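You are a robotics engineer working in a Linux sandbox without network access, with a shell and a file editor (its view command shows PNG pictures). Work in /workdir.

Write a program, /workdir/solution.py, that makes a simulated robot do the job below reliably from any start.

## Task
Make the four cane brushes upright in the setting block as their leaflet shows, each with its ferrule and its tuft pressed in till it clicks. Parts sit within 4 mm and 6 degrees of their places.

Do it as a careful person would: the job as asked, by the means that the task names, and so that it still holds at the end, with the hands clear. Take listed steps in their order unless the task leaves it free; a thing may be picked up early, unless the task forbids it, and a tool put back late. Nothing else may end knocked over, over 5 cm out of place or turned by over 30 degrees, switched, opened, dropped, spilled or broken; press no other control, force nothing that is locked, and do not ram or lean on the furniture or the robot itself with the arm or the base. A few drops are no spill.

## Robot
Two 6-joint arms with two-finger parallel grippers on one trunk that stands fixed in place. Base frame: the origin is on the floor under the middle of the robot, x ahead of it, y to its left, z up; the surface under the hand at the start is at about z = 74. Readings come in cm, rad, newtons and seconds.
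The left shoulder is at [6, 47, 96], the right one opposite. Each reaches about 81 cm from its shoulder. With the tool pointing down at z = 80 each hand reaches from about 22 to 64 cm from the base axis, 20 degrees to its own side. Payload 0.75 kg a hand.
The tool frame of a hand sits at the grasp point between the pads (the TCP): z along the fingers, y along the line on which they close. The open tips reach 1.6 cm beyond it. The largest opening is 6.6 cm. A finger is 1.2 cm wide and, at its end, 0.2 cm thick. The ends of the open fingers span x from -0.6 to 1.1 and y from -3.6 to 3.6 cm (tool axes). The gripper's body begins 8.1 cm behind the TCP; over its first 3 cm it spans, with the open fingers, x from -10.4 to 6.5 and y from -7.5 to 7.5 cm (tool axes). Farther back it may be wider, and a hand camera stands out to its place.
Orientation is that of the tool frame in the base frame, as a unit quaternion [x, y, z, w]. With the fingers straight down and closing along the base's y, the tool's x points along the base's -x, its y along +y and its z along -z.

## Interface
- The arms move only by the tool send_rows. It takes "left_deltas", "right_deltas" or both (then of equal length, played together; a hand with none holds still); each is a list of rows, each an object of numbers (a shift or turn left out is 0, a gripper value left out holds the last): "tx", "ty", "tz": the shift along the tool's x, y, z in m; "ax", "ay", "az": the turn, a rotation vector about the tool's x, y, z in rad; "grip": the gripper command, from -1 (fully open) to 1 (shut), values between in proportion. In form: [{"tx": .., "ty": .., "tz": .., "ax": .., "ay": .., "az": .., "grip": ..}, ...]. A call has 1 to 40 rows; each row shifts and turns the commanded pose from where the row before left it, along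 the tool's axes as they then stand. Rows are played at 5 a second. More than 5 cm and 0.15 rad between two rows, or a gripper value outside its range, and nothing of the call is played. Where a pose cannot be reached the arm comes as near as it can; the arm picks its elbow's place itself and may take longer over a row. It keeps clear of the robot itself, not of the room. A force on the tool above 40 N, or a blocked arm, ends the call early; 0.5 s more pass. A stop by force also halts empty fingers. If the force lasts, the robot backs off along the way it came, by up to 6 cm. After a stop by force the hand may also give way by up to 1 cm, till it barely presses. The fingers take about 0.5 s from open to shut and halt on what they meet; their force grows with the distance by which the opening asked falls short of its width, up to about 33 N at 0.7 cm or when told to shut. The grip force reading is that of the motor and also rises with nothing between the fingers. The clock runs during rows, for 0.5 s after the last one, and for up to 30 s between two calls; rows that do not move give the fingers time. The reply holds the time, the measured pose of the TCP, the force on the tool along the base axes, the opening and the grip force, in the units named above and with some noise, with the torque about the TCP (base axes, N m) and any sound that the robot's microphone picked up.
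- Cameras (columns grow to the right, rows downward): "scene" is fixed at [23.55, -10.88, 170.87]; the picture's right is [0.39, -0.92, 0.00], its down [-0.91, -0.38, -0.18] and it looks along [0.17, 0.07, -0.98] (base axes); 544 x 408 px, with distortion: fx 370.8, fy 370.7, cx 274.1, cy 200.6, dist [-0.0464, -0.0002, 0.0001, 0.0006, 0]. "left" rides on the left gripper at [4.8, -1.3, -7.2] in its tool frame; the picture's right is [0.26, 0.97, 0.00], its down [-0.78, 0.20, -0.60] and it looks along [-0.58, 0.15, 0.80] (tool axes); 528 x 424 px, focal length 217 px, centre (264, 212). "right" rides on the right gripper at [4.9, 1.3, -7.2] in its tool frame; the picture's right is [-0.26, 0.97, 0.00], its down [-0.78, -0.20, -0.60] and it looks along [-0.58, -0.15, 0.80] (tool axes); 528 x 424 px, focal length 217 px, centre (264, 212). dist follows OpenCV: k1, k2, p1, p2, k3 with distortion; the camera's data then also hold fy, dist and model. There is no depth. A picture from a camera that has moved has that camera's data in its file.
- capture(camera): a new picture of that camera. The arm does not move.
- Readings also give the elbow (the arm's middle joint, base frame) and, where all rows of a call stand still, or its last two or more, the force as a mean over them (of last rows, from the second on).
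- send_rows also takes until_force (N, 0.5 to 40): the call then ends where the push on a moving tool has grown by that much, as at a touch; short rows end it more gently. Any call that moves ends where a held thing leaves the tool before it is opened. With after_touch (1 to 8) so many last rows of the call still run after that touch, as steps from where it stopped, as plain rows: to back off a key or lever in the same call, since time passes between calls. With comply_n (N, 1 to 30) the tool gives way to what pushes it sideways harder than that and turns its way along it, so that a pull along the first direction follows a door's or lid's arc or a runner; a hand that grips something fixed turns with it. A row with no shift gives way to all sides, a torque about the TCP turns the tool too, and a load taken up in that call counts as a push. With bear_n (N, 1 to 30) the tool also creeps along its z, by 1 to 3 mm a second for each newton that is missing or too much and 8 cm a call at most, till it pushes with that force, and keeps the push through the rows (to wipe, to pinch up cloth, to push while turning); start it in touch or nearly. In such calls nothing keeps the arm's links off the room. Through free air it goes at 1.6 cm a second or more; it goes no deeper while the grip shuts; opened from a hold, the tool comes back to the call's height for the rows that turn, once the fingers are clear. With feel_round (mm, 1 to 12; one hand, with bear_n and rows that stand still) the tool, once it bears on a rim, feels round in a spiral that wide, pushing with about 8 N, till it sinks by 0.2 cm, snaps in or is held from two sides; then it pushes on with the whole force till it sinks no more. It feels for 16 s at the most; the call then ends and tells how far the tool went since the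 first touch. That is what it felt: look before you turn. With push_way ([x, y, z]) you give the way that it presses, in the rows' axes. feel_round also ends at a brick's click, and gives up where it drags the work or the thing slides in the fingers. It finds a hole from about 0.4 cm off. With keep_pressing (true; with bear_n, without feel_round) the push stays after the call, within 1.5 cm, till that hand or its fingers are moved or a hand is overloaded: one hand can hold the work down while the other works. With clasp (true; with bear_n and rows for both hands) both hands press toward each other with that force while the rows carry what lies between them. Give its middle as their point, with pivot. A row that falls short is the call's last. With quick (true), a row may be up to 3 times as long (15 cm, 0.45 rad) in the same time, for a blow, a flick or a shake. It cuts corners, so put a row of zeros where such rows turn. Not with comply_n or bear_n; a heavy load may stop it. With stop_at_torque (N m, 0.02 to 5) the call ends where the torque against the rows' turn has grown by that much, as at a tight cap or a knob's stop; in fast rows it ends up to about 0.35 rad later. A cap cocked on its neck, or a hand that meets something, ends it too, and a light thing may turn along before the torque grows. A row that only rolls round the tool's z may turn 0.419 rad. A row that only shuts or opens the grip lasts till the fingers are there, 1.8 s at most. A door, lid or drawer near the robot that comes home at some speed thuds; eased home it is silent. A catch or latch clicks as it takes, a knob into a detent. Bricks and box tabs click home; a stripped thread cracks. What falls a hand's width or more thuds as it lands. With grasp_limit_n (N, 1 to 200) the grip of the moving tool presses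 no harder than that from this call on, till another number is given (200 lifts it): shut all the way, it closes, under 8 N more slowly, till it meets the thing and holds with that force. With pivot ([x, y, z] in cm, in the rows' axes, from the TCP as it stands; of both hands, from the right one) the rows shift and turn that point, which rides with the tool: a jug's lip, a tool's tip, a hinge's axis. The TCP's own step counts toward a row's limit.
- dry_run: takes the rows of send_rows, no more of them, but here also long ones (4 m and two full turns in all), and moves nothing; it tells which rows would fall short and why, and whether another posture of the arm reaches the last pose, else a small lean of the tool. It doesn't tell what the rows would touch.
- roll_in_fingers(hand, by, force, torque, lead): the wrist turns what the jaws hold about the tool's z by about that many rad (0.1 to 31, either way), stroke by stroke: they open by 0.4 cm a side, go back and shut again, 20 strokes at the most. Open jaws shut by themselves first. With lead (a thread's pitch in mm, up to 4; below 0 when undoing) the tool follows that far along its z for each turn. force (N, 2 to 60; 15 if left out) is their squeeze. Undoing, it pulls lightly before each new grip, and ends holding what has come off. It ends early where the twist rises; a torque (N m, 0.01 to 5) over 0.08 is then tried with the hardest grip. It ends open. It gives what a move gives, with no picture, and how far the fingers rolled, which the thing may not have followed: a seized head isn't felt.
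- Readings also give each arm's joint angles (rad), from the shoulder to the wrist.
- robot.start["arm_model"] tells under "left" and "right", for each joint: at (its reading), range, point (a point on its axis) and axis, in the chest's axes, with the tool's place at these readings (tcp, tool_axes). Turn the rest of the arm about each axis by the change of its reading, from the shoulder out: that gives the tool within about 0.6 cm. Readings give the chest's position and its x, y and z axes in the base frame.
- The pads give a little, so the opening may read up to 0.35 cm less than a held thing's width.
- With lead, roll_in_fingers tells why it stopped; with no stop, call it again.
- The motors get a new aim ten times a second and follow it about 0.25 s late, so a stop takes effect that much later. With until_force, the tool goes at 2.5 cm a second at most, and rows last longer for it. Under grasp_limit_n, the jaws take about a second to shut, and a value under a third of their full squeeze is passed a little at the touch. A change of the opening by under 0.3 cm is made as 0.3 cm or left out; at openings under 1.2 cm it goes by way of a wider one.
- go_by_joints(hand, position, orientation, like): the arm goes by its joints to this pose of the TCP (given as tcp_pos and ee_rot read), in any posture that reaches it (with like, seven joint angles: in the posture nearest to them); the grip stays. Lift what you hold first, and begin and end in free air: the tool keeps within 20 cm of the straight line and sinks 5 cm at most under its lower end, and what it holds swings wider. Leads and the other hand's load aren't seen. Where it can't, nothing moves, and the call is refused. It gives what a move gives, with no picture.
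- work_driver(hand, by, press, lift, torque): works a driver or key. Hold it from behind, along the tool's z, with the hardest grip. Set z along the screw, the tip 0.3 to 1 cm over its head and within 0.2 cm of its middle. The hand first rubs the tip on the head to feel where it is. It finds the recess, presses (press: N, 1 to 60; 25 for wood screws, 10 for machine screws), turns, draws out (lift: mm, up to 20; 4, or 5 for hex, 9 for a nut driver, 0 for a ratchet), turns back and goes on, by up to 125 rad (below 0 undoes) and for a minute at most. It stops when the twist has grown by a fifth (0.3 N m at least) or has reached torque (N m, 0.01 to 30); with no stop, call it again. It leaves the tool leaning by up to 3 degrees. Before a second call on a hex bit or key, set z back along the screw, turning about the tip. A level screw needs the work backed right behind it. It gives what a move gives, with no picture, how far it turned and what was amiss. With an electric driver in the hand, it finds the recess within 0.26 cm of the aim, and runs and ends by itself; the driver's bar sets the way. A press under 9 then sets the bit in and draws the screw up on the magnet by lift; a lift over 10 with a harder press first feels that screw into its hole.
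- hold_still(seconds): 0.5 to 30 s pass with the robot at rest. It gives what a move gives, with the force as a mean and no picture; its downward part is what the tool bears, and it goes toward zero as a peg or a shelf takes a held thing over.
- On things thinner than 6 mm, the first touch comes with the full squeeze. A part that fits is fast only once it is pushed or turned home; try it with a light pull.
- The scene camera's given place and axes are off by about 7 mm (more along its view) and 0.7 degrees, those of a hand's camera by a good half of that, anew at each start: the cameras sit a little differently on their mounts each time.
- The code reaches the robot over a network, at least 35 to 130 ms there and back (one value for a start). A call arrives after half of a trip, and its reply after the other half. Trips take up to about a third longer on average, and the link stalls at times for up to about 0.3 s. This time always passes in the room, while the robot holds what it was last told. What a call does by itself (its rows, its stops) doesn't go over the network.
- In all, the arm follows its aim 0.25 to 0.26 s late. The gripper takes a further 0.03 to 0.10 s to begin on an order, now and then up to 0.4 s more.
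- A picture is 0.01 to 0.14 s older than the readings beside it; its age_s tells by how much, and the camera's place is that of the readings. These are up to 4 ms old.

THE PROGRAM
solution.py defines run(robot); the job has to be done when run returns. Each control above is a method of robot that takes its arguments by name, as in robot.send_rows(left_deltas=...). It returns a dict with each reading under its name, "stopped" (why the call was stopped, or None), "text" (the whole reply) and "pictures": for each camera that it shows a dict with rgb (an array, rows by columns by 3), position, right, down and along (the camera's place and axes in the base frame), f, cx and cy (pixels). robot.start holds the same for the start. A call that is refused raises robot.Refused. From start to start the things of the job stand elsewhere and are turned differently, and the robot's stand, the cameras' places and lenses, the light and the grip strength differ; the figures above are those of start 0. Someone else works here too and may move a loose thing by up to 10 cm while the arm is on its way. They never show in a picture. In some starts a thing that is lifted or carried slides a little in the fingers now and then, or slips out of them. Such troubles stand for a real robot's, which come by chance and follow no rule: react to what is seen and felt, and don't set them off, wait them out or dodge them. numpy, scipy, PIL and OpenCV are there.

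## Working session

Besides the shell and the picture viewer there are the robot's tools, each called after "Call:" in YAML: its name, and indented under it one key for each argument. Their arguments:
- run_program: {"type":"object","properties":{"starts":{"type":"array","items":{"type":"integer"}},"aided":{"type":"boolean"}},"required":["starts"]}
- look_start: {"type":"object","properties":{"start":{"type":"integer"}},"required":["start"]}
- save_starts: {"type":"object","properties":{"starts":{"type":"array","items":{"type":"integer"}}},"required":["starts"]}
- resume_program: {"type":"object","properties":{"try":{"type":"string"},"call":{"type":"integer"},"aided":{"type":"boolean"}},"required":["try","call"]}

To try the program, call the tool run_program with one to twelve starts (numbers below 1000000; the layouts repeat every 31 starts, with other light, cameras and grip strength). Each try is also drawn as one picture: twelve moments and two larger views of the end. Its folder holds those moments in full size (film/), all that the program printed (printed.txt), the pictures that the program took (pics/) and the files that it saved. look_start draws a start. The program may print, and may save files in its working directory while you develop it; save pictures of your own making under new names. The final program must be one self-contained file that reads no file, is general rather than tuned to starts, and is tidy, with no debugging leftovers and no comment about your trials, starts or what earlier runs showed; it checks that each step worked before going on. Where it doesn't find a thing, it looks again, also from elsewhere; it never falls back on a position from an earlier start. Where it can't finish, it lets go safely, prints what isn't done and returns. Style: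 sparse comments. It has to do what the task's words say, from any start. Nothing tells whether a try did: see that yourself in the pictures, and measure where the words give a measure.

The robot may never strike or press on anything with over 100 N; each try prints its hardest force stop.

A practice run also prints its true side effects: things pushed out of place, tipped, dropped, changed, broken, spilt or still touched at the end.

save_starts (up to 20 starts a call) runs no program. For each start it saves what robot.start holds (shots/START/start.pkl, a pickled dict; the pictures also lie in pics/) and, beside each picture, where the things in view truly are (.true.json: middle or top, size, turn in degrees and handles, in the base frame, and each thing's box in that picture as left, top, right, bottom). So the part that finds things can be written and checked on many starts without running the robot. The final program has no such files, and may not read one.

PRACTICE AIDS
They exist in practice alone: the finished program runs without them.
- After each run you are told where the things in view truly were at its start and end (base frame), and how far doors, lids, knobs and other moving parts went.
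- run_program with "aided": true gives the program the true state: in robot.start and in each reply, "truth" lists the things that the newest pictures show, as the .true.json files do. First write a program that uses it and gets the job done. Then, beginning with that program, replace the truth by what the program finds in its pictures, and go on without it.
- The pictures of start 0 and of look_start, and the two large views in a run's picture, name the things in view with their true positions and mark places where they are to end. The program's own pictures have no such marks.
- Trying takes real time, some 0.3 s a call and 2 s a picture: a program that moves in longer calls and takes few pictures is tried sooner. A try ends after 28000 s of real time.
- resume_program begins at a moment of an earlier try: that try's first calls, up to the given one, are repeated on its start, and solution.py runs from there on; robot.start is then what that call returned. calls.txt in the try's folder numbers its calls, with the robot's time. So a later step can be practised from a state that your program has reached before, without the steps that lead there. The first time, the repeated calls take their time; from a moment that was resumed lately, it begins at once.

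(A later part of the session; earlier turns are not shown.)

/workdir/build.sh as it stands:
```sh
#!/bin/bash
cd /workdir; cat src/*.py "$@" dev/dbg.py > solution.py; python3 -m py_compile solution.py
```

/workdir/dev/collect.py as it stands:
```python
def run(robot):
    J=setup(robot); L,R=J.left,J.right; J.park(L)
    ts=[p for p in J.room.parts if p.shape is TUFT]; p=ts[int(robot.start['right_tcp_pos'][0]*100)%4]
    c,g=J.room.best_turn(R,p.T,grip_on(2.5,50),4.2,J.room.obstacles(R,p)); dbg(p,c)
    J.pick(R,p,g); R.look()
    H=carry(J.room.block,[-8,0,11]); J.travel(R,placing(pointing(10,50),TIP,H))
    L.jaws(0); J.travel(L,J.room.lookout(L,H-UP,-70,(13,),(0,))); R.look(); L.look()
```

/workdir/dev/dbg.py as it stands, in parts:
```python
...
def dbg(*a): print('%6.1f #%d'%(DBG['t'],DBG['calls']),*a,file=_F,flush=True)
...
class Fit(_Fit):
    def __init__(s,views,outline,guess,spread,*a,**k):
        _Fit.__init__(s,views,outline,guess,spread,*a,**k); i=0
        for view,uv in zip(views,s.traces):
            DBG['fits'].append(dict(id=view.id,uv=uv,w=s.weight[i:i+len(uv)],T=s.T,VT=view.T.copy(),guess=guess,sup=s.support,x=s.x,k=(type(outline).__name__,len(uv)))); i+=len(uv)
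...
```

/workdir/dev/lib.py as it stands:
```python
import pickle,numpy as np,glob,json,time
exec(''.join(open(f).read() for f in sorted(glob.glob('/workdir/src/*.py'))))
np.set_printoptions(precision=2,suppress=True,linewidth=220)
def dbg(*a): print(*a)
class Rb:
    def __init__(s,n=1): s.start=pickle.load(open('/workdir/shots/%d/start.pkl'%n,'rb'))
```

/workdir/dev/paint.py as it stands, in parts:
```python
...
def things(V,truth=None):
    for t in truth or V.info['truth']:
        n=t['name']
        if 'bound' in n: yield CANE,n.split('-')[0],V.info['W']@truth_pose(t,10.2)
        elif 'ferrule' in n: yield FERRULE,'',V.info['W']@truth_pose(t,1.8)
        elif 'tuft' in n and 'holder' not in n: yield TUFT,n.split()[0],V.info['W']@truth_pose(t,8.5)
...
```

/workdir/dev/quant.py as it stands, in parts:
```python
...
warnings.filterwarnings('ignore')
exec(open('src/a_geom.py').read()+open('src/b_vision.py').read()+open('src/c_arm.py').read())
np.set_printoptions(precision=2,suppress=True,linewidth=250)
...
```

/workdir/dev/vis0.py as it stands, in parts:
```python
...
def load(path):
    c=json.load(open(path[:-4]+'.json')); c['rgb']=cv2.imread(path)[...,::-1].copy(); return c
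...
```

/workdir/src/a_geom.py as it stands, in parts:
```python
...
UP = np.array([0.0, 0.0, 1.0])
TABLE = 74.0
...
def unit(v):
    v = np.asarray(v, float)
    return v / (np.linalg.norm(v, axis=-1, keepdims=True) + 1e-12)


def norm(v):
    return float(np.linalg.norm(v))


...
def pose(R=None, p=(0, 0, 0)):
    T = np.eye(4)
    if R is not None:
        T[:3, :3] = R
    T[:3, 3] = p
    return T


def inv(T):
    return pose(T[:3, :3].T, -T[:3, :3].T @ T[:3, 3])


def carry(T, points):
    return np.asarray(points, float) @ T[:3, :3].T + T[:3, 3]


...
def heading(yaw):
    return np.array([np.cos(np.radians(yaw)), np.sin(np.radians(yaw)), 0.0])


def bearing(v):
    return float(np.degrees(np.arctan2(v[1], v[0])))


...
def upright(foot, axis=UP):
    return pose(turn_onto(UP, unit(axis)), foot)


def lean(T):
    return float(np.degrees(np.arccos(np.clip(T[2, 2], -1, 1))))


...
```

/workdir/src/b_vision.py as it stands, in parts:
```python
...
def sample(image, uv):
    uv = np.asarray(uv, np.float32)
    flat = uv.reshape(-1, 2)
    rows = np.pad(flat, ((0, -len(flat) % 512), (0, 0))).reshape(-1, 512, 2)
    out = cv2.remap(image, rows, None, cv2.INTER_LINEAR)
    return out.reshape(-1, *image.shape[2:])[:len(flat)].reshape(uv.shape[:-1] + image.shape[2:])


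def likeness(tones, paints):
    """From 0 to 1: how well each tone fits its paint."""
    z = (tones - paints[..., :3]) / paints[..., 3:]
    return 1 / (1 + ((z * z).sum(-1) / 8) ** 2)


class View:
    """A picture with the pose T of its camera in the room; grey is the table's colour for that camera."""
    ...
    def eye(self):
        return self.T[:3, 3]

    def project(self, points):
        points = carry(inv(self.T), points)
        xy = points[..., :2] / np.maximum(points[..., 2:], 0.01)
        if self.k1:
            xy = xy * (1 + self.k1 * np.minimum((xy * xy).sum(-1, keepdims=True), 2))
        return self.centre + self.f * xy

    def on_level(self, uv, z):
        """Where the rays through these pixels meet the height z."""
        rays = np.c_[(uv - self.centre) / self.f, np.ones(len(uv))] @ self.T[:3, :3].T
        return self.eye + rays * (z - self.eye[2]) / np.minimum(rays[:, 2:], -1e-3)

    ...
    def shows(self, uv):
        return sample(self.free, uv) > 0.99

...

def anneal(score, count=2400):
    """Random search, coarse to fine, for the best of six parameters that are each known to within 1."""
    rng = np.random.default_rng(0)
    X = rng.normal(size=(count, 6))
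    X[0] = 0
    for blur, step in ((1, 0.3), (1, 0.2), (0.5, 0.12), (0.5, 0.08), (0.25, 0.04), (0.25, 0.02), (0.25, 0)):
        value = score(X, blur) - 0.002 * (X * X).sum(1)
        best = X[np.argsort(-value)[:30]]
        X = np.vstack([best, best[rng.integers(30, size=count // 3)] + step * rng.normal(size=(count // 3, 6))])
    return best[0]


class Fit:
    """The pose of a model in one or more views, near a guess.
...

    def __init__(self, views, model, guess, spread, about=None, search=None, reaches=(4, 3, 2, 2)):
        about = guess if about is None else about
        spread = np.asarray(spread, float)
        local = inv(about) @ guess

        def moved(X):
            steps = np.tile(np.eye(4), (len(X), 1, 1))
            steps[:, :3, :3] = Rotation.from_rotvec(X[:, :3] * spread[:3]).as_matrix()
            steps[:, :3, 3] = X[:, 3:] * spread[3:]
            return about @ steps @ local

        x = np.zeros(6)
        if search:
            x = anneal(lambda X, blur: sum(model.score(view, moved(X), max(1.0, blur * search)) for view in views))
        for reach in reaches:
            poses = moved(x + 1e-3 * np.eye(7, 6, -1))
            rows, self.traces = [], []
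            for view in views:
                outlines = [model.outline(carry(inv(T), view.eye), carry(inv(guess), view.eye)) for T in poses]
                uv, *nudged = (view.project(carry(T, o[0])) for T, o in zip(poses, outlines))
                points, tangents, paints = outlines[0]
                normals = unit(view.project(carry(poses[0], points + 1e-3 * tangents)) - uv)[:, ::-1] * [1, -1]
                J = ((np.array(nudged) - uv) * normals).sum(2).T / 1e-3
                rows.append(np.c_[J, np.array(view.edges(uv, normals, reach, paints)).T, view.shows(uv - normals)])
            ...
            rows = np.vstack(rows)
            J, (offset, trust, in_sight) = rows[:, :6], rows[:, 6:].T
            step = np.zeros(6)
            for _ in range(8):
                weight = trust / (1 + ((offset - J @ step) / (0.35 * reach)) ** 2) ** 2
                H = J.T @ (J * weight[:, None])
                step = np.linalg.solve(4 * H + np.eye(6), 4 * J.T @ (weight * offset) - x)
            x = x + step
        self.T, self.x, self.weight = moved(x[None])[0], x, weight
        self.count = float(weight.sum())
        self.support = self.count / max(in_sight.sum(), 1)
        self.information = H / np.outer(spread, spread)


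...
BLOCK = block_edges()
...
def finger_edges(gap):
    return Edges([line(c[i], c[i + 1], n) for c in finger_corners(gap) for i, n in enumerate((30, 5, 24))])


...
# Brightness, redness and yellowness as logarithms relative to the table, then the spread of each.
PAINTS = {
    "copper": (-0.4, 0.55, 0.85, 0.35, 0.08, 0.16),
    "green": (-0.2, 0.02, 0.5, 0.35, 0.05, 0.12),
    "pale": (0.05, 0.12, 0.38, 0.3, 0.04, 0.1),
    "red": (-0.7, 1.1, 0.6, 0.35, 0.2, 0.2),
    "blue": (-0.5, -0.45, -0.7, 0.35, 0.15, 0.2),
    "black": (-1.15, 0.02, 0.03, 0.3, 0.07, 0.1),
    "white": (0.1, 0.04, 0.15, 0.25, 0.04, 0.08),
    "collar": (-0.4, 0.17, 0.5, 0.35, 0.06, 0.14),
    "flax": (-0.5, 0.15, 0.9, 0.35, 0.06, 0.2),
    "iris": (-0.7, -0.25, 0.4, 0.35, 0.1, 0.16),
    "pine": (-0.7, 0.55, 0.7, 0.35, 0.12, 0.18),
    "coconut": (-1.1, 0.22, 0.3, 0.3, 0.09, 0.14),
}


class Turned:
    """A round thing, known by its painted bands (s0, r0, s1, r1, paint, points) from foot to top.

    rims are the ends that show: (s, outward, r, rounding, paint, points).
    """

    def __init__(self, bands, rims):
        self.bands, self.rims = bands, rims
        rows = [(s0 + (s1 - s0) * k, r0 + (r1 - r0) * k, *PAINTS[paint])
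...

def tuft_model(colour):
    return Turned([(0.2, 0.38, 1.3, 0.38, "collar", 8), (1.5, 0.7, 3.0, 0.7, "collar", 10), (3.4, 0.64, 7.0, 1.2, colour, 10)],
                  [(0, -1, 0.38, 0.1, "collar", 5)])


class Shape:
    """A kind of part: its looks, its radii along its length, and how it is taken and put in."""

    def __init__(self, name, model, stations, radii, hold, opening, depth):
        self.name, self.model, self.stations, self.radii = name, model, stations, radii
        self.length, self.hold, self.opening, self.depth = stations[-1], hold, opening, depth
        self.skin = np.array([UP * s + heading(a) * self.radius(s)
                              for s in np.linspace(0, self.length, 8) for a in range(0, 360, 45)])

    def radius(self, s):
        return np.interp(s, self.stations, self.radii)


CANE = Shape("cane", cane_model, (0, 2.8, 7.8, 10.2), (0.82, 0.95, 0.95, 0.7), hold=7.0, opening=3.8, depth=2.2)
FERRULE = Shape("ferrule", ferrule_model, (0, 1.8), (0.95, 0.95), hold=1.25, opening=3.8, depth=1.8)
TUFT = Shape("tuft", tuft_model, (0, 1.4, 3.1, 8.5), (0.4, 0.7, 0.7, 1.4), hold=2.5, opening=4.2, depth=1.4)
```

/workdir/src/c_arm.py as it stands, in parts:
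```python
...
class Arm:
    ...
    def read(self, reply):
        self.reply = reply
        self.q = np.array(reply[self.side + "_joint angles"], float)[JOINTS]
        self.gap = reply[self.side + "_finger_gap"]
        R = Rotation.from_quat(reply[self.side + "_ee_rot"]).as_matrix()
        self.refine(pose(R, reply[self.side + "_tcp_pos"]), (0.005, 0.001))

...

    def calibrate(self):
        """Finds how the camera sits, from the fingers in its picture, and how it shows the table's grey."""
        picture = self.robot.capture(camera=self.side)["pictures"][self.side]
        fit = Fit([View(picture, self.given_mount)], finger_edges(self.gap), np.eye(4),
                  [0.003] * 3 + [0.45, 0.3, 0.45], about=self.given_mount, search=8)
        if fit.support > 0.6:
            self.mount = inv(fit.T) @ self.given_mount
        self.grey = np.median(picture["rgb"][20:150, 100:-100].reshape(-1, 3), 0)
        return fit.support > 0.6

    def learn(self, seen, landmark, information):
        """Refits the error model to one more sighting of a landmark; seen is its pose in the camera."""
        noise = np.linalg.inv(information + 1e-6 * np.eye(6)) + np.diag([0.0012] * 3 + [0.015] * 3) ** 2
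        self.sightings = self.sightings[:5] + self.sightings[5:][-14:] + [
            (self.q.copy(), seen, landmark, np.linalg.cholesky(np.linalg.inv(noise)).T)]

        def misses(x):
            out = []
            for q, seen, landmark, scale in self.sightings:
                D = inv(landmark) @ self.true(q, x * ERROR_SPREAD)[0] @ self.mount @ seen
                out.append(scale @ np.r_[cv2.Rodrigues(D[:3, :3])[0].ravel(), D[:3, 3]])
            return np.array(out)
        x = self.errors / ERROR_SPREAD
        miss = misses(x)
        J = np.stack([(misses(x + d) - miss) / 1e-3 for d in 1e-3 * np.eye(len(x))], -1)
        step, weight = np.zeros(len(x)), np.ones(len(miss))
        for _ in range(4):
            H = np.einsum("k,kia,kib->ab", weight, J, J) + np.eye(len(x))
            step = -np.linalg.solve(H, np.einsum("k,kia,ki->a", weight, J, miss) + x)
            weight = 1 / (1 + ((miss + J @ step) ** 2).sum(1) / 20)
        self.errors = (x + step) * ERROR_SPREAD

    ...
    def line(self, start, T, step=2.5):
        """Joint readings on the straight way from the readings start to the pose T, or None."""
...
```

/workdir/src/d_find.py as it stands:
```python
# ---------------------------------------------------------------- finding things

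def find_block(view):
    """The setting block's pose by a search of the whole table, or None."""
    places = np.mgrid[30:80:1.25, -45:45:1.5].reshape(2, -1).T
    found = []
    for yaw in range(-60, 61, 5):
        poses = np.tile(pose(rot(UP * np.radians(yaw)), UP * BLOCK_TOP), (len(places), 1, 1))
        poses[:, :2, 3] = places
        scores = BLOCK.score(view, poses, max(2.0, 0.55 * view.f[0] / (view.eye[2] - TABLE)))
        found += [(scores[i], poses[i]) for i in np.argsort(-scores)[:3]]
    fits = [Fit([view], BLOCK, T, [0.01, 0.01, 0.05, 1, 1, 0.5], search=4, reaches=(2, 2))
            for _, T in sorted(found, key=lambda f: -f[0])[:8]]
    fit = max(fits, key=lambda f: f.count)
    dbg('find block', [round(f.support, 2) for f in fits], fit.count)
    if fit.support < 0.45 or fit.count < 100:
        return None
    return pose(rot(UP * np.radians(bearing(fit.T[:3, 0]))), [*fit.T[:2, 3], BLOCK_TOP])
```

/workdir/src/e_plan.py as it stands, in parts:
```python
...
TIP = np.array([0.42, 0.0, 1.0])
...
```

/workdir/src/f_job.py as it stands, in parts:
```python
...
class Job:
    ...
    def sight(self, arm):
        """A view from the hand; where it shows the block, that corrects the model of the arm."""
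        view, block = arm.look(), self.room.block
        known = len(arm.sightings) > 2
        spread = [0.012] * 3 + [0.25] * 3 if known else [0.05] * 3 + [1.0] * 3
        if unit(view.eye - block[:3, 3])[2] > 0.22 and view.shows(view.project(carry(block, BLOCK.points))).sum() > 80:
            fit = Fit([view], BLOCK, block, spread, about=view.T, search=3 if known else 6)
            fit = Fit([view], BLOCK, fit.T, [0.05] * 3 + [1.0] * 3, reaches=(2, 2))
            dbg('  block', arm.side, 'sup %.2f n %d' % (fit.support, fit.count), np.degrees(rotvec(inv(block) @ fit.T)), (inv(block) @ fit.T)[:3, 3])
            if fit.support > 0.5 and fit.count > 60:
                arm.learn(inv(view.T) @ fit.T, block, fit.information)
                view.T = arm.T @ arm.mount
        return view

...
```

```bash
cd /workdir; cat > dev/ed.py <<'E'
def sub(f,a,b,c=1):
    s=open(f).read(); assert a in s,(f,a); open(f,'w').write(s.replace(a,b) if c==0 else s.replace(a,b,c))
def between(f,a,b,new):
    s=open(f).read(); i=s.index(a); j=s.index(b,i) if b else len(s); open(f,'w').write(s[:i]+new+s[j:])
E
python3 - <<'E'
exec(open('dev/ed.py').read())
f='src/b_vision.py'
between(f,'PAINTS = {','class Turned','''PAINTS = {
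    "copper": (-0.65, 0.48, 0.68, 0.35, 0.07, 0.13),
    "green": (-0.25, 0.02, 0.40, 0.30, 0.03, 0.09),
    "pale": (0.0, 0.12, 0.34, 0.25, 0.03, 0.07),
    "red": (-0.8, 1.0, 0.58, 0.30, 0.16, 0.12),
    "blue": (-0.62, -0.33, -0.69, 0.30, 0.10, 0.15),
    "black": (-1.28, 0.03, 0.02, 0.20, 0.04, 0.06),
    "white": (0.0, 0.04, 0.12, 0.20, 0.025, 0.04),
    "collar": (-0.55, 0.18, 0.44, 0.20, 0.03, 0.06),
    "flax": (-0.75, 0.2, 0.75, 0.28, 0.04, 0.14),
    "iris": (-0.95, -0.2, 0.32, 0.35, 0.07, 0.10),
    "pine": (-0.95, 0.54, 0.73, 0.28, 0.09, 0.13),
    "coconut": (-1.28, 0.22, 0.28, 0.22, 0.06, 0.10),
}


''')
between(f,'def tuft_model','class Shape','''def tuft_model(colour, stem=False):
    bands = [(1.55, 0.7, 3.0, 0.7, "collar", 10), (3.4, 0.64, 7.4, 1.25, colour, 16)]
    rims = [(1.4, -1, 0.7, 0.15, "collar", 8), (3.1, -1, 0.62, 0, colour, 8)]
    if stem:
        return Turned([(0.2, 0.38, 1.3, 0.38, "pale", 10)] + bands, rims + [(0, -1, 0.38, 0.1, "pale", 5)])
    return Turned(bands, rims)


''')
between('src/c_arm.py','    def calibrate','    def learn','''    def calibrate(self):
        """Finds how the camera shows the table's grey and, from the fingers in its picture, how it sits."""
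        picture = self.robot.capture(camera=self.side)["pictures"][self.side]
        self.grey = np.median(picture["rgb"][20:150, 150:-150].reshape(-1, 3), 0)
        view, fingers, fits = View(picture, self.given_mount, self.grey), finger_edges(self.gap), []
        spread = [0.003] * 3 + [0.45, 0.3, 0.45]
        for darkest in (75, 110):
            silhouette = copy.copy(view)
            silhouette.image, silhouette.fields = np.maximum(view.image, darkest), {}
            rough = Fit([silhouette], fingers, np.eye(4), spread, about=self.given_mount, search=8, reaches=(4,))
            fits.append(Fit([view], fingers, rough.T, spread, about=self.given_mount, reaches=(3, 2, 2)))
        fit = max(fits, key=lambda f: f.support)
        if fit.support > 0.7:
            self.mount = inv(fit.T) @ self.given_mount
        return fit.support > 0.7

''')
f='src/f_job.py'
sub(f,'''        known = len(arm.sightings) > 2
        spread = [0.012] * 3 + [0.25] * 3 if known else [0.05] * 3 + [1.0] * 3
''','''        doubt = max(4 / (1 + len(arm.sightings)), 1)
''')
sub(f,"fit = Fit([view], BLOCK, block, spread, about=view.T, search=3 if known else 6)","fit = Fit([view], BLOCK, block, doubt * np.repeat([0.012, 0.25], 3), about=view.T, search=2 + doubt)")
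sub('src/d_find.py',"[round(f.support, 2) for f in fits]","np.array([f.support for f in fits])")
E
./build.sh dev/aided.py dev/collect.py
```

```text
(no output)
```

Call:
run_program:
  starts: [3,18,26,9]
  aided: true

```text
start 3: the program ran to its end; ended at 72 s after 41 calls; force stops 0; side effects: none; picture: runs/017_start3/film.png
truly, at the start (base frame, cm): red-bound cane middle [48.9, 14.6, 75.5], turned -143.0 degrees; copper ferrule middle [52.4, -1.0, 74.9], turned -54.0 degrees; blue-bound cane middle [41.5, 9.1, 75.5], turned -143.0 degrees; copper ferrule middle [53.5, -11.1, 74.9], turned -127.0 degrees; black-bound cane middle [52.6, 17.3, 75.5], turned -143.0 degrees; copper ferrule middle [44.4, -12.3, 74.9], turned -88.0 degrees; white-bound cane middle [45.2, 11.8, 75.5], turned -143.0 degrees; copper ferrule middle [42.6, -6.1, 74.9], turned -118.0 degrees; flax tuft middle [61.8, -34.2, 79.0], turned -111.0 degrees; iris leaf tuft middle [52.1, -30.5, 79.0], turned -111.0 degrees; pine needle tuft middle [66.6, -36.1, 79.0], turned -111.0 degrees; coconut fibre tuft middle [56.9, -32.3, 79.0], turned -111.0 degrees; tuft holder middle [59.4, -33.3, 75.1], turned -111.0 degrees; black thumb nut middle [45.2, -46.1, 74.8], turned -90.0 degrees; black thumb nut middle [45.2, -51.5, 74.8], turned -90.0 degrees; black thumb nut middle [50.8, -51.5, 74.8], turned -90.0 degrees
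truly, at the end (base frame, cm): red-bound cane middle [48.9, 14.6, 75.5], turned -143.0 degrees; copper ferrule middle [52.4, -1.0, 74.9], turned -54.0 degrees; blue-bound cane middle [41.5, 9.1, 75.5], turned -143.0 degrees; copper ferrule middle [53.5, -11.1, 74.9], turned -127.0 degrees; black-bound cane middle [52.6, 17.3, 75.5], turned -143.0 degrees; copper ferrule middle [44.4, -12.3, 74.9], turned -88.0 degrees; white-bound cane middle [45.2, 11.8, 75.5], turned -143.0 degrees; copper ferrule middle [42.6, -6.1, 74.9], turned -118.0 degrees; flax tuft middle [61.8, -34.2, 79.0], turned -111.0 degrees; iris leaf tuft middle [52.1, -30.5, 79.0], turned -111.0 degrees; pine needle tuft middle [66.6, -36.1, 79.0], turned -111.0 degrees; coconut fibre tuft middle [56.9, -32.3, 79.0], turned -111.0 degrees; tuft holder middle [59.4, -33.3, 75.1], turned -111.0 degrees; black thumb nut middle [50.8, -46.1, 74.8], turned -90.0 degrees; black thumb nut middle [45.2, -46.1, 74.8], turned -90.0 degrees; black thumb nut middle [50.8, -51.5, 74.8], turned -90.0 degrees
CRASH Trouble('the coconut tuft is not where it was')

start 18: the program ran to its end; ended at 74 s after 42 calls; force stops 0; side effects: none; picture: runs/017_start18/film.png
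truly, at the start (base frame, cm): red-bound cane middle [60.2, 15.6, 75.5], turned -176.0 degrees; copper ferrule middle [47.7, 7.1, 74.9], turned -125.0 degrees; blue-bound cane middle [51.0, 15.1, 75.5], turned -176.0 degrees; copper ferrule middle [44.4, -13.9, 74.9], turned -97.0 degrees; black-bound cane middle [64.8, 15.8, 75.5], turned -176.0 degrees; copper ferrule middle [53.7, -3.6, 74.9], turned -95.0 degrees; white-bound cane middle [55.6, 15.4, 75.5], turned -176.0 degrees; copper ferrule middle [49.0, -19.7, 74.9], turned -100.0 degrees; flax tuft middle [52.3, -32.0, 79.0], turned -112.0 degrees; iris leaf tuft middle [42.6, -28.1, 79.0], turned -112.0 degrees; pine needle tuft middle [57.1, -34.0, 79.0], turned -112.0 degrees; coconut fibre tuft middle [47.5, -30.0, 79.0], turned -112.0 degrees; tuft holder middle [49.9, -31.0, 75.1], turned -112.0 degrees; black thumb nut middle [45.2, -46.1, 74.8], turned -90.0 degrees
truly, at the end (base frame, cm): red-bound cane middle [60.2, 15.6, 75.5], turned -176.0 degrees; copper ferrule middle [47.7, 7.1, 74.9], turned -125.0 degrees; blue-bound cane middle [51.0, 15.1, 75.5], turned -176.0 degrees; copper ferrule middle [44.4, -13.9, 74.9], turned -97.0 degrees; black-bound cane middle [64.8, 15.8, 75.5], turned -176.0 degrees; copper ferrule middle [53.7, -3.6, 74.9], turned -95.0 degrees; white-bound cane middle [55.6, 15.4, 75.5], turned -176.0 degrees; copper ferrule middle [49.0, -19.7, 74.9], turned -100.0 degrees; flax tuft middle [52.3, -32.0, 79.0], turned -112.0 degrees; iris leaf tuft middle [42.6, -28.1, 79.0], turned -111.0 degrees; pine needle tuft middle [57.1, -34.0, 79.0], turned -112.0 degrees; coconut fibre tuft middle [47.4, -30.1, 79.0], turned -112.0 degrees; tuft holder middle [49.9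, -31.0, 75.1], turned -112.0 degrees; black thumb nut middle [45.2, -46.1, 74.8], turned -90.0 degrees; black thumb nut middle [50.8, -46.1, 74.8], turned -90.0 degrees; black thumb nut middle [45.2, -51.5, 74.8], turned -90.0 degrees
CRASH Trouble('the iris tuft is not where it was')

start 26: the program ran to its end; ended at 72 s after 41 calls; force stops 0; side effects: tuft pine is still touched; picture: runs/017_start26/film.png
truly, at the start (base frame, cm): red-bound cane middle [55.6, 16.5, 75.5], turned -163.0 degrees; copper ferrule middle [47.6, 1.0, 74.9], turned -111.0 degrees; blue-bound cane middle [46.8, 13.9, 75.5], turned -163.0 degrees; copper ferrule middle [51.6, -3.3, 74.9], turned -97.0 degrees; black-bound cane middle [60.0, 17.8, 75.5], turned -163.0 degrees; copper ferrule middle [47.7, -5.5, 74.9], turned -81.0 degrees; white-bound cane middle [51.2, 15.2, 75.5], turned -163.0 degrees; copper ferrule middle [43.3, -5.9, 74.9], turned -118.0 degrees; flax tuft middle [56.1, -29.3, 79.0], turned -125.0 degrees; iris leaf tuft middle [47.6, -23.3, 79.0], turned -125.0 degrees; pine needle tuft middle [60.4, -32.3, 79.0], turned -125.0 degrees; coconut fibre tuft middle [51.9, -26.3, 79.0], turned -125.0 degrees; tuft holder middle [54.0, -27.8, 75.1], turned -125.0 degrees; cane rest middle [53.2, 15.8, 74.6], turned -74.0 degrees; black thumb nut middle [45.2, -46.1, 74.8], turned -90.0 degrees; black thumb nut middle [50.8, -46.1, 74.8], turned -90.0 degrees
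truly, at the end (base frame, cm): red-bound cane middle [55.6, 16.5, 75.5], turned -163.0 degrees; copper ferrule middle [47.6, 1.0, 74.9], turned -111.0 degrees; blue-bound cane middle [46.8, 13.9, 75.5], turned -163.0 degrees; copper ferrule middle [51.6, -3.3, 74.9], turned -97.0 degrees; black-bound cane middle [60.0, 17.8, 75.5], turned -163.0 degrees; copper ferrule middle [47.7, -5.5, 74.9], turned -81.0 degrees; white-bound cane middle [51.2, 15.2, 75.5], turned -163.0 degrees; copper ferrule middle [43.3, -5.9, 74.9], turned -118.0 degrees; flax tuft middle [56.1, -29.3, 79.0], turned -125.0 degrees; iris leaf tuft middle [47.6, -23.3, 79.0], turned -125.0 degrees; pine needle tuft middle [60.5, -32.2, 79.1], turned -125.0 degrees; coconut fibre tuft middle [51.9, -26.3, 79.0], turned -125.0 degrees; tuft holder middle [54.0, -27.8, 75.1], turned -125.0 degrees; black thumb nut middle [50.8, -46.1, 74.8], turned -90.0 degrees; black thumb nut middle [45.2, -46.1, 74.8], turned -90.0 degrees; black thumb nut middle [45.2, -51.5, 74.8], turned -90.0 degrees
CRASH Trouble('the flax tuft is not where it was')

start 9: the program ran to its end; ended at 91 s after 54 calls; force stops 0; side effects: none; picture: runs/017_start9/film.png
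truly, at the start (base frame, cm): red-bound cane middle [52.6, 15.4, 75.5], turned 158.0 degrees; copper ferrule middle [53.5, -0.1, 74.9], turned -82.0 degrees; blue-bound cane middle [44.1, 19.0, 75.5], turned 158.0 degrees; copper ferrule middle [50.4, -6.7, 74.9], turned -111.0 degrees; black-bound cane middle [56.8, 13.7, 75.5], turned 158.0 degrees; copper ferrule middle [53.5, -16.8, 74.9], turned -91.0 degrees; white-bound cane middle [48.4, 17.2, 75.5], turned 158.0 degrees; copper ferrule middle [47.2, -13.7, 74.9], turned -94.0 degrees; flax tuft middle [57.0, -30.0, 79.0], turned -94.0 degrees; iris leaf tuft middle [46.7, -29.2, 79.0], turned -94.0 degrees; pine needle tuft middle [62.2, -30.3, 79.0], turned -94.0 degrees; coconut fibre tuft middle [51.8, -29.6, 79.0], turned -94.0 degrees; cane rest middle [50.3, 16.4, 74.6], turned -113.0 degrees; tuft holder middle [54.4, -29.8, 75.1], turned -94.0 degrees; black thumb nut middle [45.2, -46.1, 74.8], turned -90.0 degrees; black thumb nut middle [50.8, -46.1, 74.8], turned -90.0 degrees
truly, at the end (base frame, cm): red-bound cane middle [52.6, 15.4, 75.5], turned 158.0 degrees; copper ferrule middle [53.5, -0.1, 74.9], turned -82.0 degrees; blue-bound cane middle [44.1, 19.0, 75.5], turned 158.0 degrees; copper ferrule middle [50.4, -6.7, 74.9], turned -111.0 degrees; black-bound cane middle [56.8, 13.7, 75.5], turned 158.0 degrees; copper ferrule middle [53.5, -16.8, 74.9], turned -91.0 degrees; white-bound cane middle [48.4, 17.2, 75.5], turned 158.0 degrees; copper ferrule middle [47.2, -13.7, 74.9], turned -94.0 degrees; flax tuft middle [57.0, -30.0, 79.0], turned -94.0 degrees; iris leaf tuft middle [46.7, -29.2, 79.0], turned -94.0 degrees; pine needle tuft middle [62.2, -30.3, 79.0], turned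 -94.0 degrees; coconut fibre tuft middle [51.8, -29.6, 79.0], turned -94.0 degrees; tuft holder middle [54.4, -29.8, 75.1], turned -94.0 degrees; black thumb nut middle [45.2, -46.1, 74.8], turned -90.0 degrees; black thumb nut middle [50.8, -46.1, 74.8], turned -90.0 degrees; black thumb nut middle [50.8, -51.5, 74.8], turned -90.0 degrees
CRASH Trouble('the iris tuft is not where it was')
```

```bash
cd /workdir; for n in 3 18 26 9; do grep "part \|tuft [0-9]" runs/017_start$n/dbg.txt | cut -c8-140; done; cat > dev/multi.py <<'E'
"""multi.py 'opts' run:id run:id ... -> montage"""
import sys,os,cv2,numpy as np,pickle
ims=[]
for a in sys.argv[3:]:
    r,i=a.split(':'); i=int(i)
    if i<0: i=list(pickle.load(open('/workdir/runs/%s/dbg.pkl'%r,'rb'))['views'])[i]
    os.system('python3 /workdir/dev/show.py %s %d %s'%(r,i,sys.argv[1])); ims.append(cv2.imread('/workdir/v/m.png'))
c=int(sys.argv[2])
while len(ims)%c: ims.append(ims[0]*0)
cv2.imwrite('/workdir/v/m.png',np.vstack([np.hstack(ims[i:i+c]) for i in range(0,len(ims),c)]))
E
python3 dev/multi.py '-s 1.6 -k 110,100,420,400' 3 017_start3:-1 017_start18:-1 017_start26:-1 017_start9:-3 017_start9:-2 017_start9:-1
```

```text
#31 coconut tuft 3.3876361291888344
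#37   part coconut tuft sup 0.36 n 24 [-0.4  0.4  0.  -0.1  1.2  0.3] [ 56.24 -31.25  74.8 ]/[ 0.2  0.2 89.7] <[56.9, -32.3, 79.0] -1
#41   part coconut tuft sup 0.26 n 17 [-0.1  0.2 -0.   1.5  0.2 -0.3] [ 56.81 -31.18  74.75]/[ 0.3  0.3 89.6] <[56.9, -32.3, 79.0] -1
#31 iris tuft 3.1315440463578947
#38   part iris tuft sup 0.37 n 25 [ 0.1 -1.3 -0.  -0.5  0.4  0.6] [ 43.1  -27.81  74.84]/[-0.7 -0.  89.3] <[42.6, -28.1, 79.0] -111 
#42   part iris tuft sup 0.26 n 18 [ 2.3 -0.9  0.  -0.4  0.3  1.6] [ 42.97 -27.58  75.08]/[-1.3 -1.3 88.2] <[42.6, -28.1, 79.0] -111 
#31 flax tuft 5.199381487002505
#37   part flax tuft sup 0.37 n 25 [-0.7 -0.4 -0.   0.8  0.3  0.6] [ 56.62 -29.25  74.84]/[-0.2  0.4 89.5] <[56.1, -29.3, 79.0] -125 
#41   part flax tuft sup 0.28 n 19 [ 1.2  1.7 -0.  -2.  -1.4  0.4] [ 55.75 -29.74  74.91]/[ 0.7 -0.3 89.2] <[56.1, -29.3, 79.0] -125 
#31 iris tuft 3.121368977777223
#38   part iris tuft sup 0.31 n 20 [ 1.3 -1.5 -0.  -0.   0.   1.3] [ 47.23 -28.7   74.94]/[-0.8 -0.7 88.9] <[46.7, -29.2, 79.0] -94 0
#42   part iris tuft sup 0.31 n 21 [ 2.2 -0.2  0.  -1.5  0.3  1. ] [ 46.65 -28.49  75.09]/[-0.9 -2.  87.8] <[46.7, -29.2, 79.0] -94 0
#45   part iris tuft sup 0.31 n 20 [-1.   0.4 -0.  -0.9  0.4  0.6] [ 46.28 -28.38  75.17]/[-0.7 -1.5 88.4] <[46.7, -29.2, 79.0] -94 0
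#51   part iris tuft sup 0.37 n 25 [ 0.1 -0.   0.   0.3 -0.2  1.9] [ 46.39 -28.46  75.45]/[-0.7 -1.5 88.3] <[46.7, -29.2, 79.0] -94 0
#54   part iris tuft sup 0.29 n 19 [-0.4  0.2  0.  -0.1 -0.1 -0.6] [ 46.36 -28.52  75.36]/[-0.6 -1.3 88.6] <[46.7, -29.2, 79.0] -94 0
```

View /workdir/v/m.png

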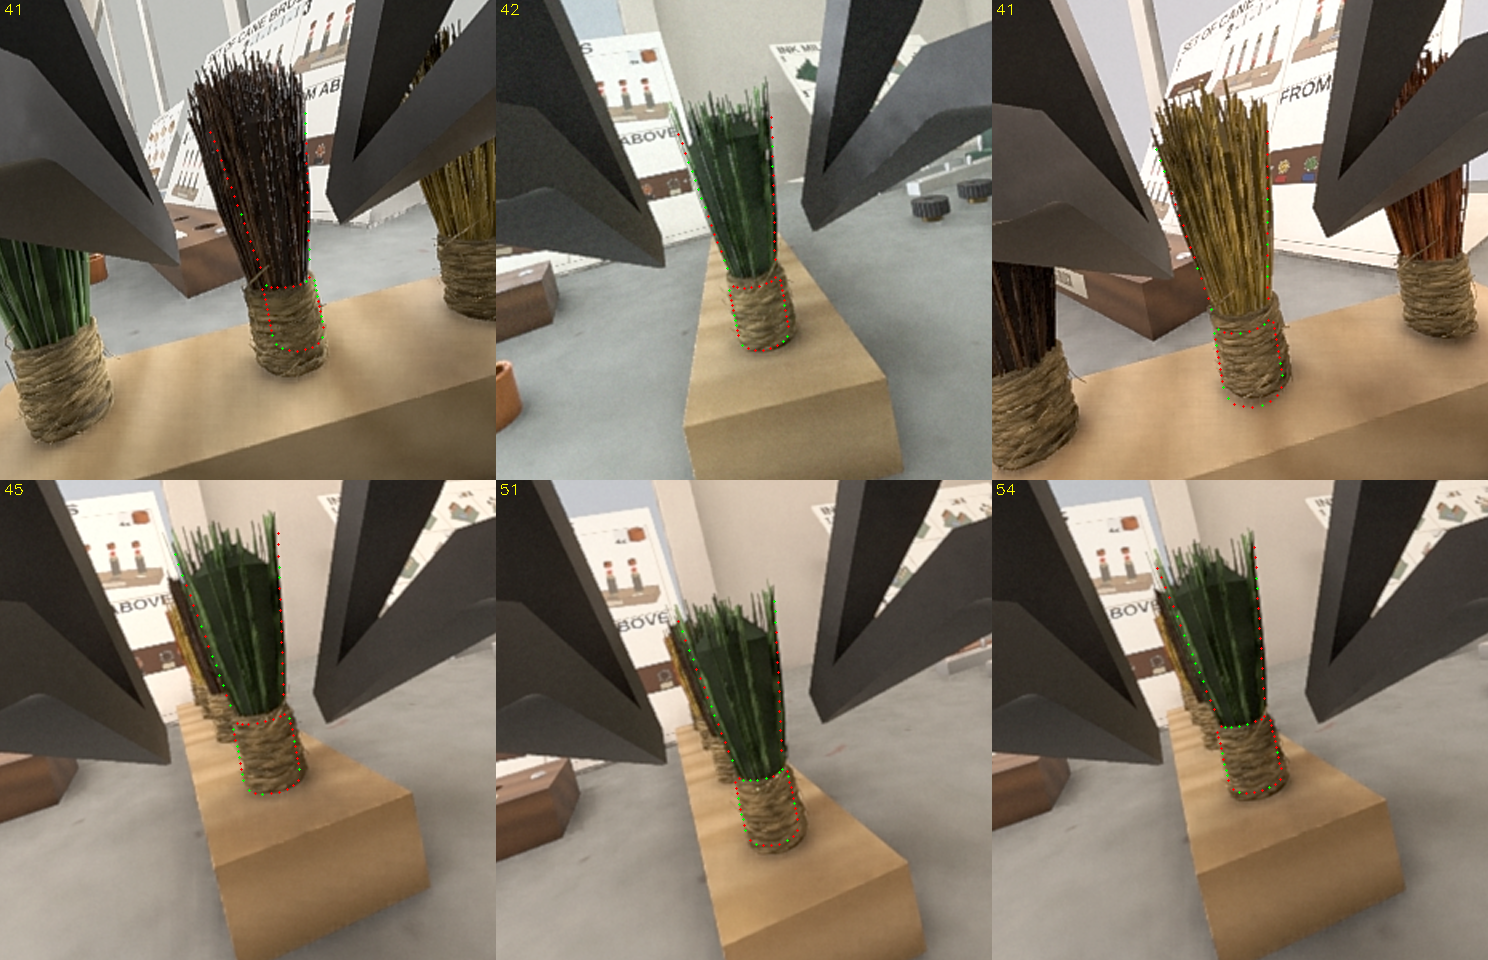

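```bash
cd /workdir; cat > dev/prof.py <<'E'
import sys
__name__='x'; exec(open('dev/paint.py').read())
def rect(V,T,s0=-.5,s1=9.2,w=2,k=45):
    e=carry(inv(T),V.eye); f=heading(bearing(e)+90)
    S,U=np.meshgrid(np.arange(s1,s0,-1/k),np.arange(-w,w,1/k),indexing='ij')
    im=sample(V.image,V.project(carry(T,S[...,None]*UP+U[...,None]*f))); im=np.ascontiguousarray(np.clip(255*(im[...,::-1]/255)**.75,0,255).astype(np.uint8))
    for s in range(int(s0),int(s1)+1): y=int((s1-s)*k); cv2.line(im,(0,y),(25,y),(255,0,0)); cv2.line(im,(im.shape[1]-25,y),(im.shape[1],y),(255,0,0)); cv2.putText(im,str(s),(0,y-2),0,.4,(255,0,0))
    for u in (-1,0,1): im[::6,int((u+w)*k)]=(0,0,255)
    cv2.putText(im,'%d d%.0f e%.0f'%(V.id,norm(e-UP*3),np.degrees(np.arcsin(unit(e-UP*3)[2]))),(30,12),0,.45,(0,0,255))
    return im
E
python3 - <<'E'
exec(open('dev/prof.py').read())
ims=[]
for run in sorted(glob.glob('runs/01[67]*')):
    D=pickle.load(open(run+'/dbg.pkl','rb')); W=[v['W'] for v in D['views'].values() if 'W' in v][0]; T0=D['views'][3]['truth']
    ids=[i for i in D['views'] if i>32][:2]
    for i in ids:
        v=D['views'][i]; V=View(dict(v['pic'],rgb=cv2.imread(run+'/v%04d.png'%i)[...,::-1]),v['T'],v['grey']); V.id=i; V.info=dict(v,W=W)
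        ts=[T for s,c,T in things(V) if s is TUFT]; tip=carry(v['T']@inv(v['mount']),TIP)
        T=min(ts,key=lambda T:norm(T[:2,3]-tip[:2])); ims.append(rect(V,T))
ims=ims[:10]
cv2.imwrite('v/m.png',np.hstack(ims))
E
```

```text
(no output)
```

View /workdir/v/m.png

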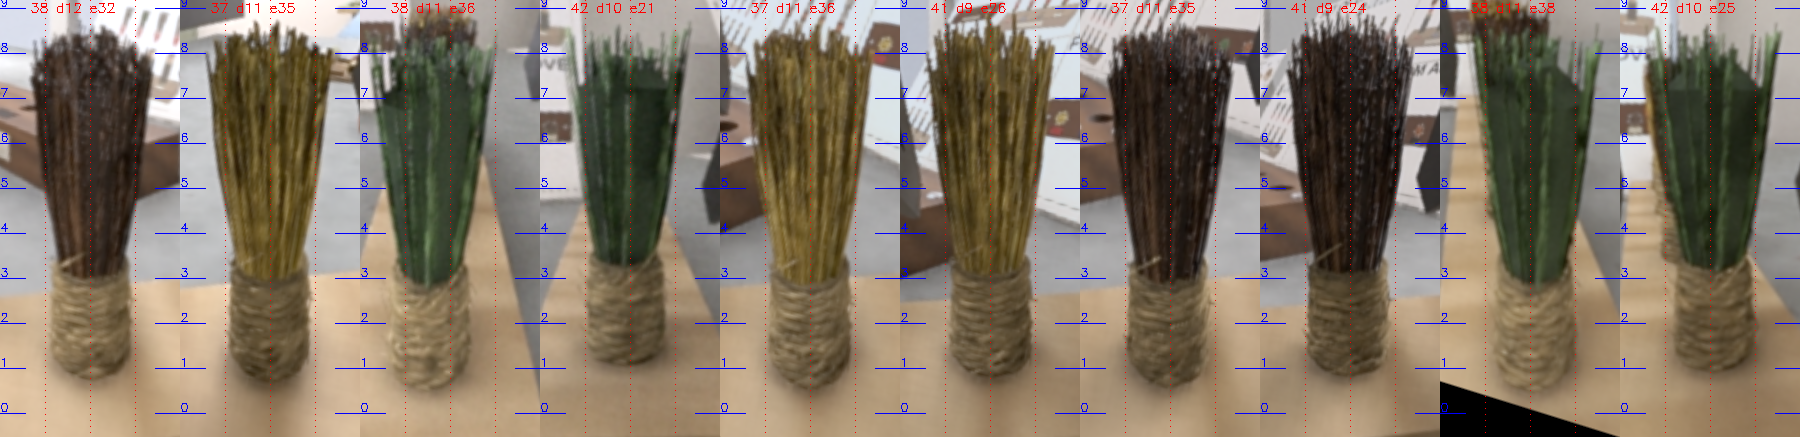

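```bash
cd /workdir; python3 - <<'E'
exec(open('dev/ed.py').read())
f='src/b_vision.py'
between(f,'def tuft_model','    if stem:','''def tuft_model(colour, stem=False):
    bands = [(1.6, 0.86, 3.3, 0.86, "collar", 8), (3.8, 0.78, 7.0, 1.28, colour, 16)]
    rims = [(1.4, -1, 0.86, 0.2, "collar", 8), (3.45, -1, 0.72, 0, colour, 10)]
''')
sub(f,'"collar": (-0.55, 0.18, 0.44, 0.20, 0.03, 0.06)','"collar": (-0.48, 0.18, 0.44, 0.20, 0.03, 0.06)')
between(f,'class Shape',None,'''class Shape:
    """A kind of part: its looks, its radii along its length, how it may rest and how it is taken and put in."""

    def __init__(self, name, model, stations, radii, standing, lying, hold, opening, depth):
        self.name, self.model, self.stations, self.radii = name, model, stations, radii
        self.length, self.hold, self.opening, self.depth = stations[-1], hold, opening, depth
        self.stances = [upright(UP * (TABLE + standing))] if standing is not None else []
        self.stances += [upright(UP * (TABLE + lying[0]), heading(yaw) + UP * lying[1]) for yaw in range(0, 360, 10)]
        self.skin = np.array([UP * s + heading(a) * self.radius(s)
                              for s in np.linspace(0, self.length, 8) for a in range(0, 360, 45)])

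    def radius(self, s):
        return np.interp(s, self.stations, self.radii)


CANE = Shape("cane", cane_model, (0, 2.8, 7.8, 10.2), (0.82, 0.95, 0.95, 0.7),
             standing=None, lying=(1.3, 0), hold=7.0, opening=3.8, depth=2.2)
FERRULE = Shape("ferrule", ferrule_model, (0, 1.8), (0.95, 0.95),
                standing=0, lying=(0.95, 0), hold=1.25, opening=3.8, depth=1.8)
TUFT = Shape("tuft", tuft_model, (0, 1.4, 3.6, 8.5), (0.4, 0.87, 0.87, 1.45),
             standing=0.8, lying=(0.75, 0.08), hold=2.5, opening=4.2, depth=1.4)


''')
sub(f,'def anneal(score, count=2400):','def anneal(score, count):')
sub(f,"search=None, reaches=(4, 3, 2, 2)):","search=None, reaches=(4, 3, 2, 2), tries=2400):")
sub(f,"for view in views))\n","for view in views), tries)\n")
sub(f,"        for reach in reaches:\n","        self.T = moved(x[None])[0]\n        for reach in reaches:\n")
sub(f,'''        self.T, self.x, self.weight = moved(x[None])[0], x, weight
        self.count = float(weight.sum())
        self.support = self.count / max(in_sight.sum(), 1)
        self.information = H / np.outer(spread, spread)
''','''            self.T, self.x, self.weight = moved(x[None])[0], x, weight
            self.count = float(weight.sum())
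            self.support = self.count / max(in_sight.sum(), 1)
            self.information = H / np.outer(spread, spread)
''')
open('src/d_find.py','a').write('''def resting_spread(T, across, height):
    """How a part at rest may be off: it can turn on the table but hardly tilt."""
    return [0.012, 0.012, 0.06 if lean(T) > 45 else 1e-4, across, across, height]


def hints(view, shape, model, allowed):
    """Scored poses in which this one view might show the part."""
    s0, _, s1, _, paint, _ = max(model.bands, key=lambda band: band[5])
    like = cv2.GaussianBlur(likeness(view.tones, np.float32(PAINTS[paint])), (0, 0), 1.2) * view.free
    seeds = np.argwhere(like[::2, ::2] > 0.4)[:, ::-1] * 2.0
    poses = []
    for stance in shape.stances:
        key = carry(stance, UP * (s0 + s1) / 2)
        places = view.on_level(seeds, key[2])
        places = places[np.linalg.norm(places - view.eye, axis=1) < 55]
        places = places[np.unique(np.round(places[:, :2] / 0.4) @ [1, 1e4], return_index=True)[1]]
        places = places[allowed(places)]
        poses.append(np.tile(stance, (len(places), 1, 1)))
        poses[-1][:, :3, 3] += places - key
    poses = np.concatenate(poses)
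    if not len(poses):
        return []
    scores = np.concatenate([model.score(view, poses[i:i + 4000], 1.5) for i in range(0, len(poses), 4000)])
    return [(scores[i], poses[i]) for i in np.argsort(-scores)[:400] if scores[i] > 0.3]


def find_parts(views, shape, colour, allowed, most):
    """The best places for such a part, checked against all views: (score, pose), best first."""
    model, middle, tried, found = shape.model(colour), UP * shape.length / 2, [], []
    for _, T in sorted((h for view in views for h in hints(view, shape, model, allowed)), key=lambda h: -h[0]):
        if len(tried) == 3 * most + 2:
            break
        if any(norm(carry(T, middle) - carry(P, middle)) < 1.6 and (lean(T) > 45) == (lean(P) > 45) for P in tried):
            continue
        tried.append(T)
        seeing = [v for v in views if v.shows(v.project(carry(T, shape.skin))).mean() > 0.7 and norm(v.eye - T[:3, 3]) < 60]
        seeing = sorted(seeing, key=lambda v: -model.score(v, T[None], 2.5)[0])[:3]
        if seeing:
            T = Fit(seeing, model, T, resting_spread(T, 0.4, 0.25 if shape is CANE else 0.1), pose(None, carry(T, middle)),
                    search=3, reaches=(), tries=450).T
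            scores = sorted(model.score(v, T[None], 1.5)[0] for v in seeing)[::-1]
            found.append((np.mean((scores + [0.6 * scores[0]])[:2]) - 0.04 * (lean(T) > 45), T))
    best = []
    for score, T in sorted(found, key=lambda f: -f[0]):
        if all(norm(carry(T, middle) - carry(P, middle)) > 1.7 for _, P in best):
            best.append((score, T))
    return best


''')
sub('dev/dbg.py',"for view,uv in zip(views,s.traces):","for view,uv in zip(views,getattr(s,'traces',[])):")
E
cat > dev/det.py <<'E'
import sys
__name__='x'; exec(open('dev/paint.py').read())
from multiprocessing import Pool
cv2.setNumThreads(1)
def one(run):
    Vs=list(views(run)); B=Vs[0].info['B']; t0=time.time()
    tr={}
    for V in Vs:
        for s,c,T in things(V): tr[(s.name,c,tuple(T[:2,3].round()))]=(s,c,T)
    def allowed(p):
        x,y,z=carry(inv(B),p).T
        return (x>-35)&(x<15)&(abs(y)<42)&((abs(x)>3.6)|(abs(y)>13.4))
    out=run[5:]
    for s,cs in ((CANE,['red','blue','black','white']),(FERRULE,['']),(TUFT,['flax','iris','pine','coconut'])):
        for c in cs:
            f=find_parts(Vs,s,c,allowed,4 if s is FERRULE else 1); ts=[T for a,b,T in tr.values() if a is s and b==c]; o=''
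            for sc,T in f[:len(ts)+1]:
                m=UP*s.length/2; P=min(ts,key=lambda P:norm(carry(P,m)-carry(T,m))); e=norm(carry(P,m)-carry(T,m)); ok=e<1.5 and T[:3,2]@P[:3,2]>.97
                o+=' %d%s'%(sc*100,'/%d'%(e*10) if ok else 'X' if e>1.5 else 'R')
            out+=' |'+(c[:3] or 'fer')+o
    return out+' %.0fs'%(time.time()-t0)
for o in Pool(6).map(one,sys.argv[1:]): print(o)
E
nproc; OMP_NUM_THREADS=1 python3 dev/det.py runs/01[67]*;  python3 dev/paint.py runs/01[67]* | cut -c1-70
```

```text
2
copper   71 [-0.88  0.43  0.59] sd [0.15 0.08 0.15] q10 [-1.05  0.28  
green    53 [-0.23  0.01  0.37] sd [0.16 0.01 0.08] q10 [-0.45  0.    
blue     15 [-0.69 -0.32 -0.68] sd [0.13 0.03 0.04] q10 [-0.85 -0.36 -
pale     57 [0.03 0.12 0.32] sd [0.13 0.03 0.06] q10 [-0.15  0.06  0.2
collar   63 [-0.56  0.17  0.41] sd [0.21 0.02 0.03] q10 [-0.86  0.15  
flax     18 [-0.72  0.2   0.72] sd [0.19 0.02 0.09] q10 [-1.    0.17  
iris     15 [-0.87 -0.2   0.32] sd [0.24 0.11 0.06] q10 [-1.13 -0.24  
coconut  17 [-1.27  0.23  0.3 ] sd [0.19 0.04 0.09] q10 [-1.46  0.18  
pine     10 [-0.94  0.53  0.69] sd [0.19 0.08 0.1 ] q10 [-1.17  0.39  
red      15 [-0.86  1.01  0.58] sd [0.15 0.07 0.04] q10 [-1.1   0.91  
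black    12 [-1.27  0.05  0.04] sd [0.17 0.02 0.05] q10 [-1.47  0.02  
white    14 [0.03 0.05 0.11] sd [0.12 0.01 0.02] q10 [-0.15  0.03  0.0Traceback (most recent call last):
  File "/workdir/dev/det.py", line 22, in <module>
    for o in Pool(6).map(one,sys.argv[1:]): print(o)
             ~~~~~~~~~~~^^^^^^^^^^^^^^^^^^
    return self._map_async(func, iterable, mapstar, chunksize).get()
           ~~~~~~~~~~~~~~~~~~~~~~~~~~~~~~~~~~~~~~~~~~~~~~~~~~~~~~~^^
    raise self._value
    put(task)
    ~~~^^^^^^
    self._send_bytes(_ForkingPickler.dumps(obj))
                     ~~~~~~~~~~~~~~~~~~~~~^^^^^
    cls(buf, protocol).dump(obj)
    ~~~~~~~~~~~~~~~~~~~~~~~^^^^^
_pickle.PicklingError: Can't pickle <function one at 0x7fe683f937e0>: import of module 'x' failed
```

```bash
cd /workdir; sed -i 's/^for o in Pool.*/for r in sys.argv[1:]: print(one(r),flush=True)/' dev/det.py; sed -i 's/"copper": (-0.65, 0.48, 0.68, 0.35, 0.07, 0.13)/"copper": (-0.72, 0.47, 0.66, 0.35, 0.07, 0.14)/' src/b_vision.py; python3 dev/det.py runs/01[67]*
```

```text
016_start19 |red 69/4 51X |blu 66/6 52X |bla 71/1 51X |whi 72/0 46X |fer 95/1 92/1 91/2 86/2 78X |fla 76/2 52X |iri 81/2 71X |pin 79/2 57X |coc 79/3 63X 6s
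016_start7 |red 82/2 59X |blu 70/3 60X |bla 80/1 60X |whi 84/1 58X |fer 97/1 94/2 92/2 90/3 83X |fla 80/7 71X |iri 64/1 37X |pin 81/1 69X |coc 71/2 47X 5s
017_start18 |red 64/1 44X |blu 61/2 44X |bla 51/4 44X |whi 65/1 44X |fer 92/3 91/2 76/4 73X 60X |fla 73/4 48X |iri 71/3 43X |pin 80/2 53X |coc 73/1 46X 5s
017_start26 |red 82/1 60X |blu 83/0 61X |bla 78/0 61X |whi 84/1 59X |fer 92/3 89/2 88/2 83/1 63X |fla 66/0 50X |iri 77/3 69X |pin 85/2 53X |coc 65/2 63X 6s
017_start3 |red 80/1 61X |blu 83/0 62X |bla 68/2 62X |whi 83/1 58X |fer 94/2 93/2 87/2 84/2 76X |fla 64/1 51X |iri 81/2 69X |pin 62/3 48X |coc 77/1 60X 6s
017_start9 |red 80/1 55X |blu 63/2 56X |bla 69/2 56X |whi 80/0 56X |fer 94/2 94/1 90/2 83/4 65X |fla 79/1 67X |iri 80/2 45X |pin 81/2 49X |coc 83/9 66X 5s
```

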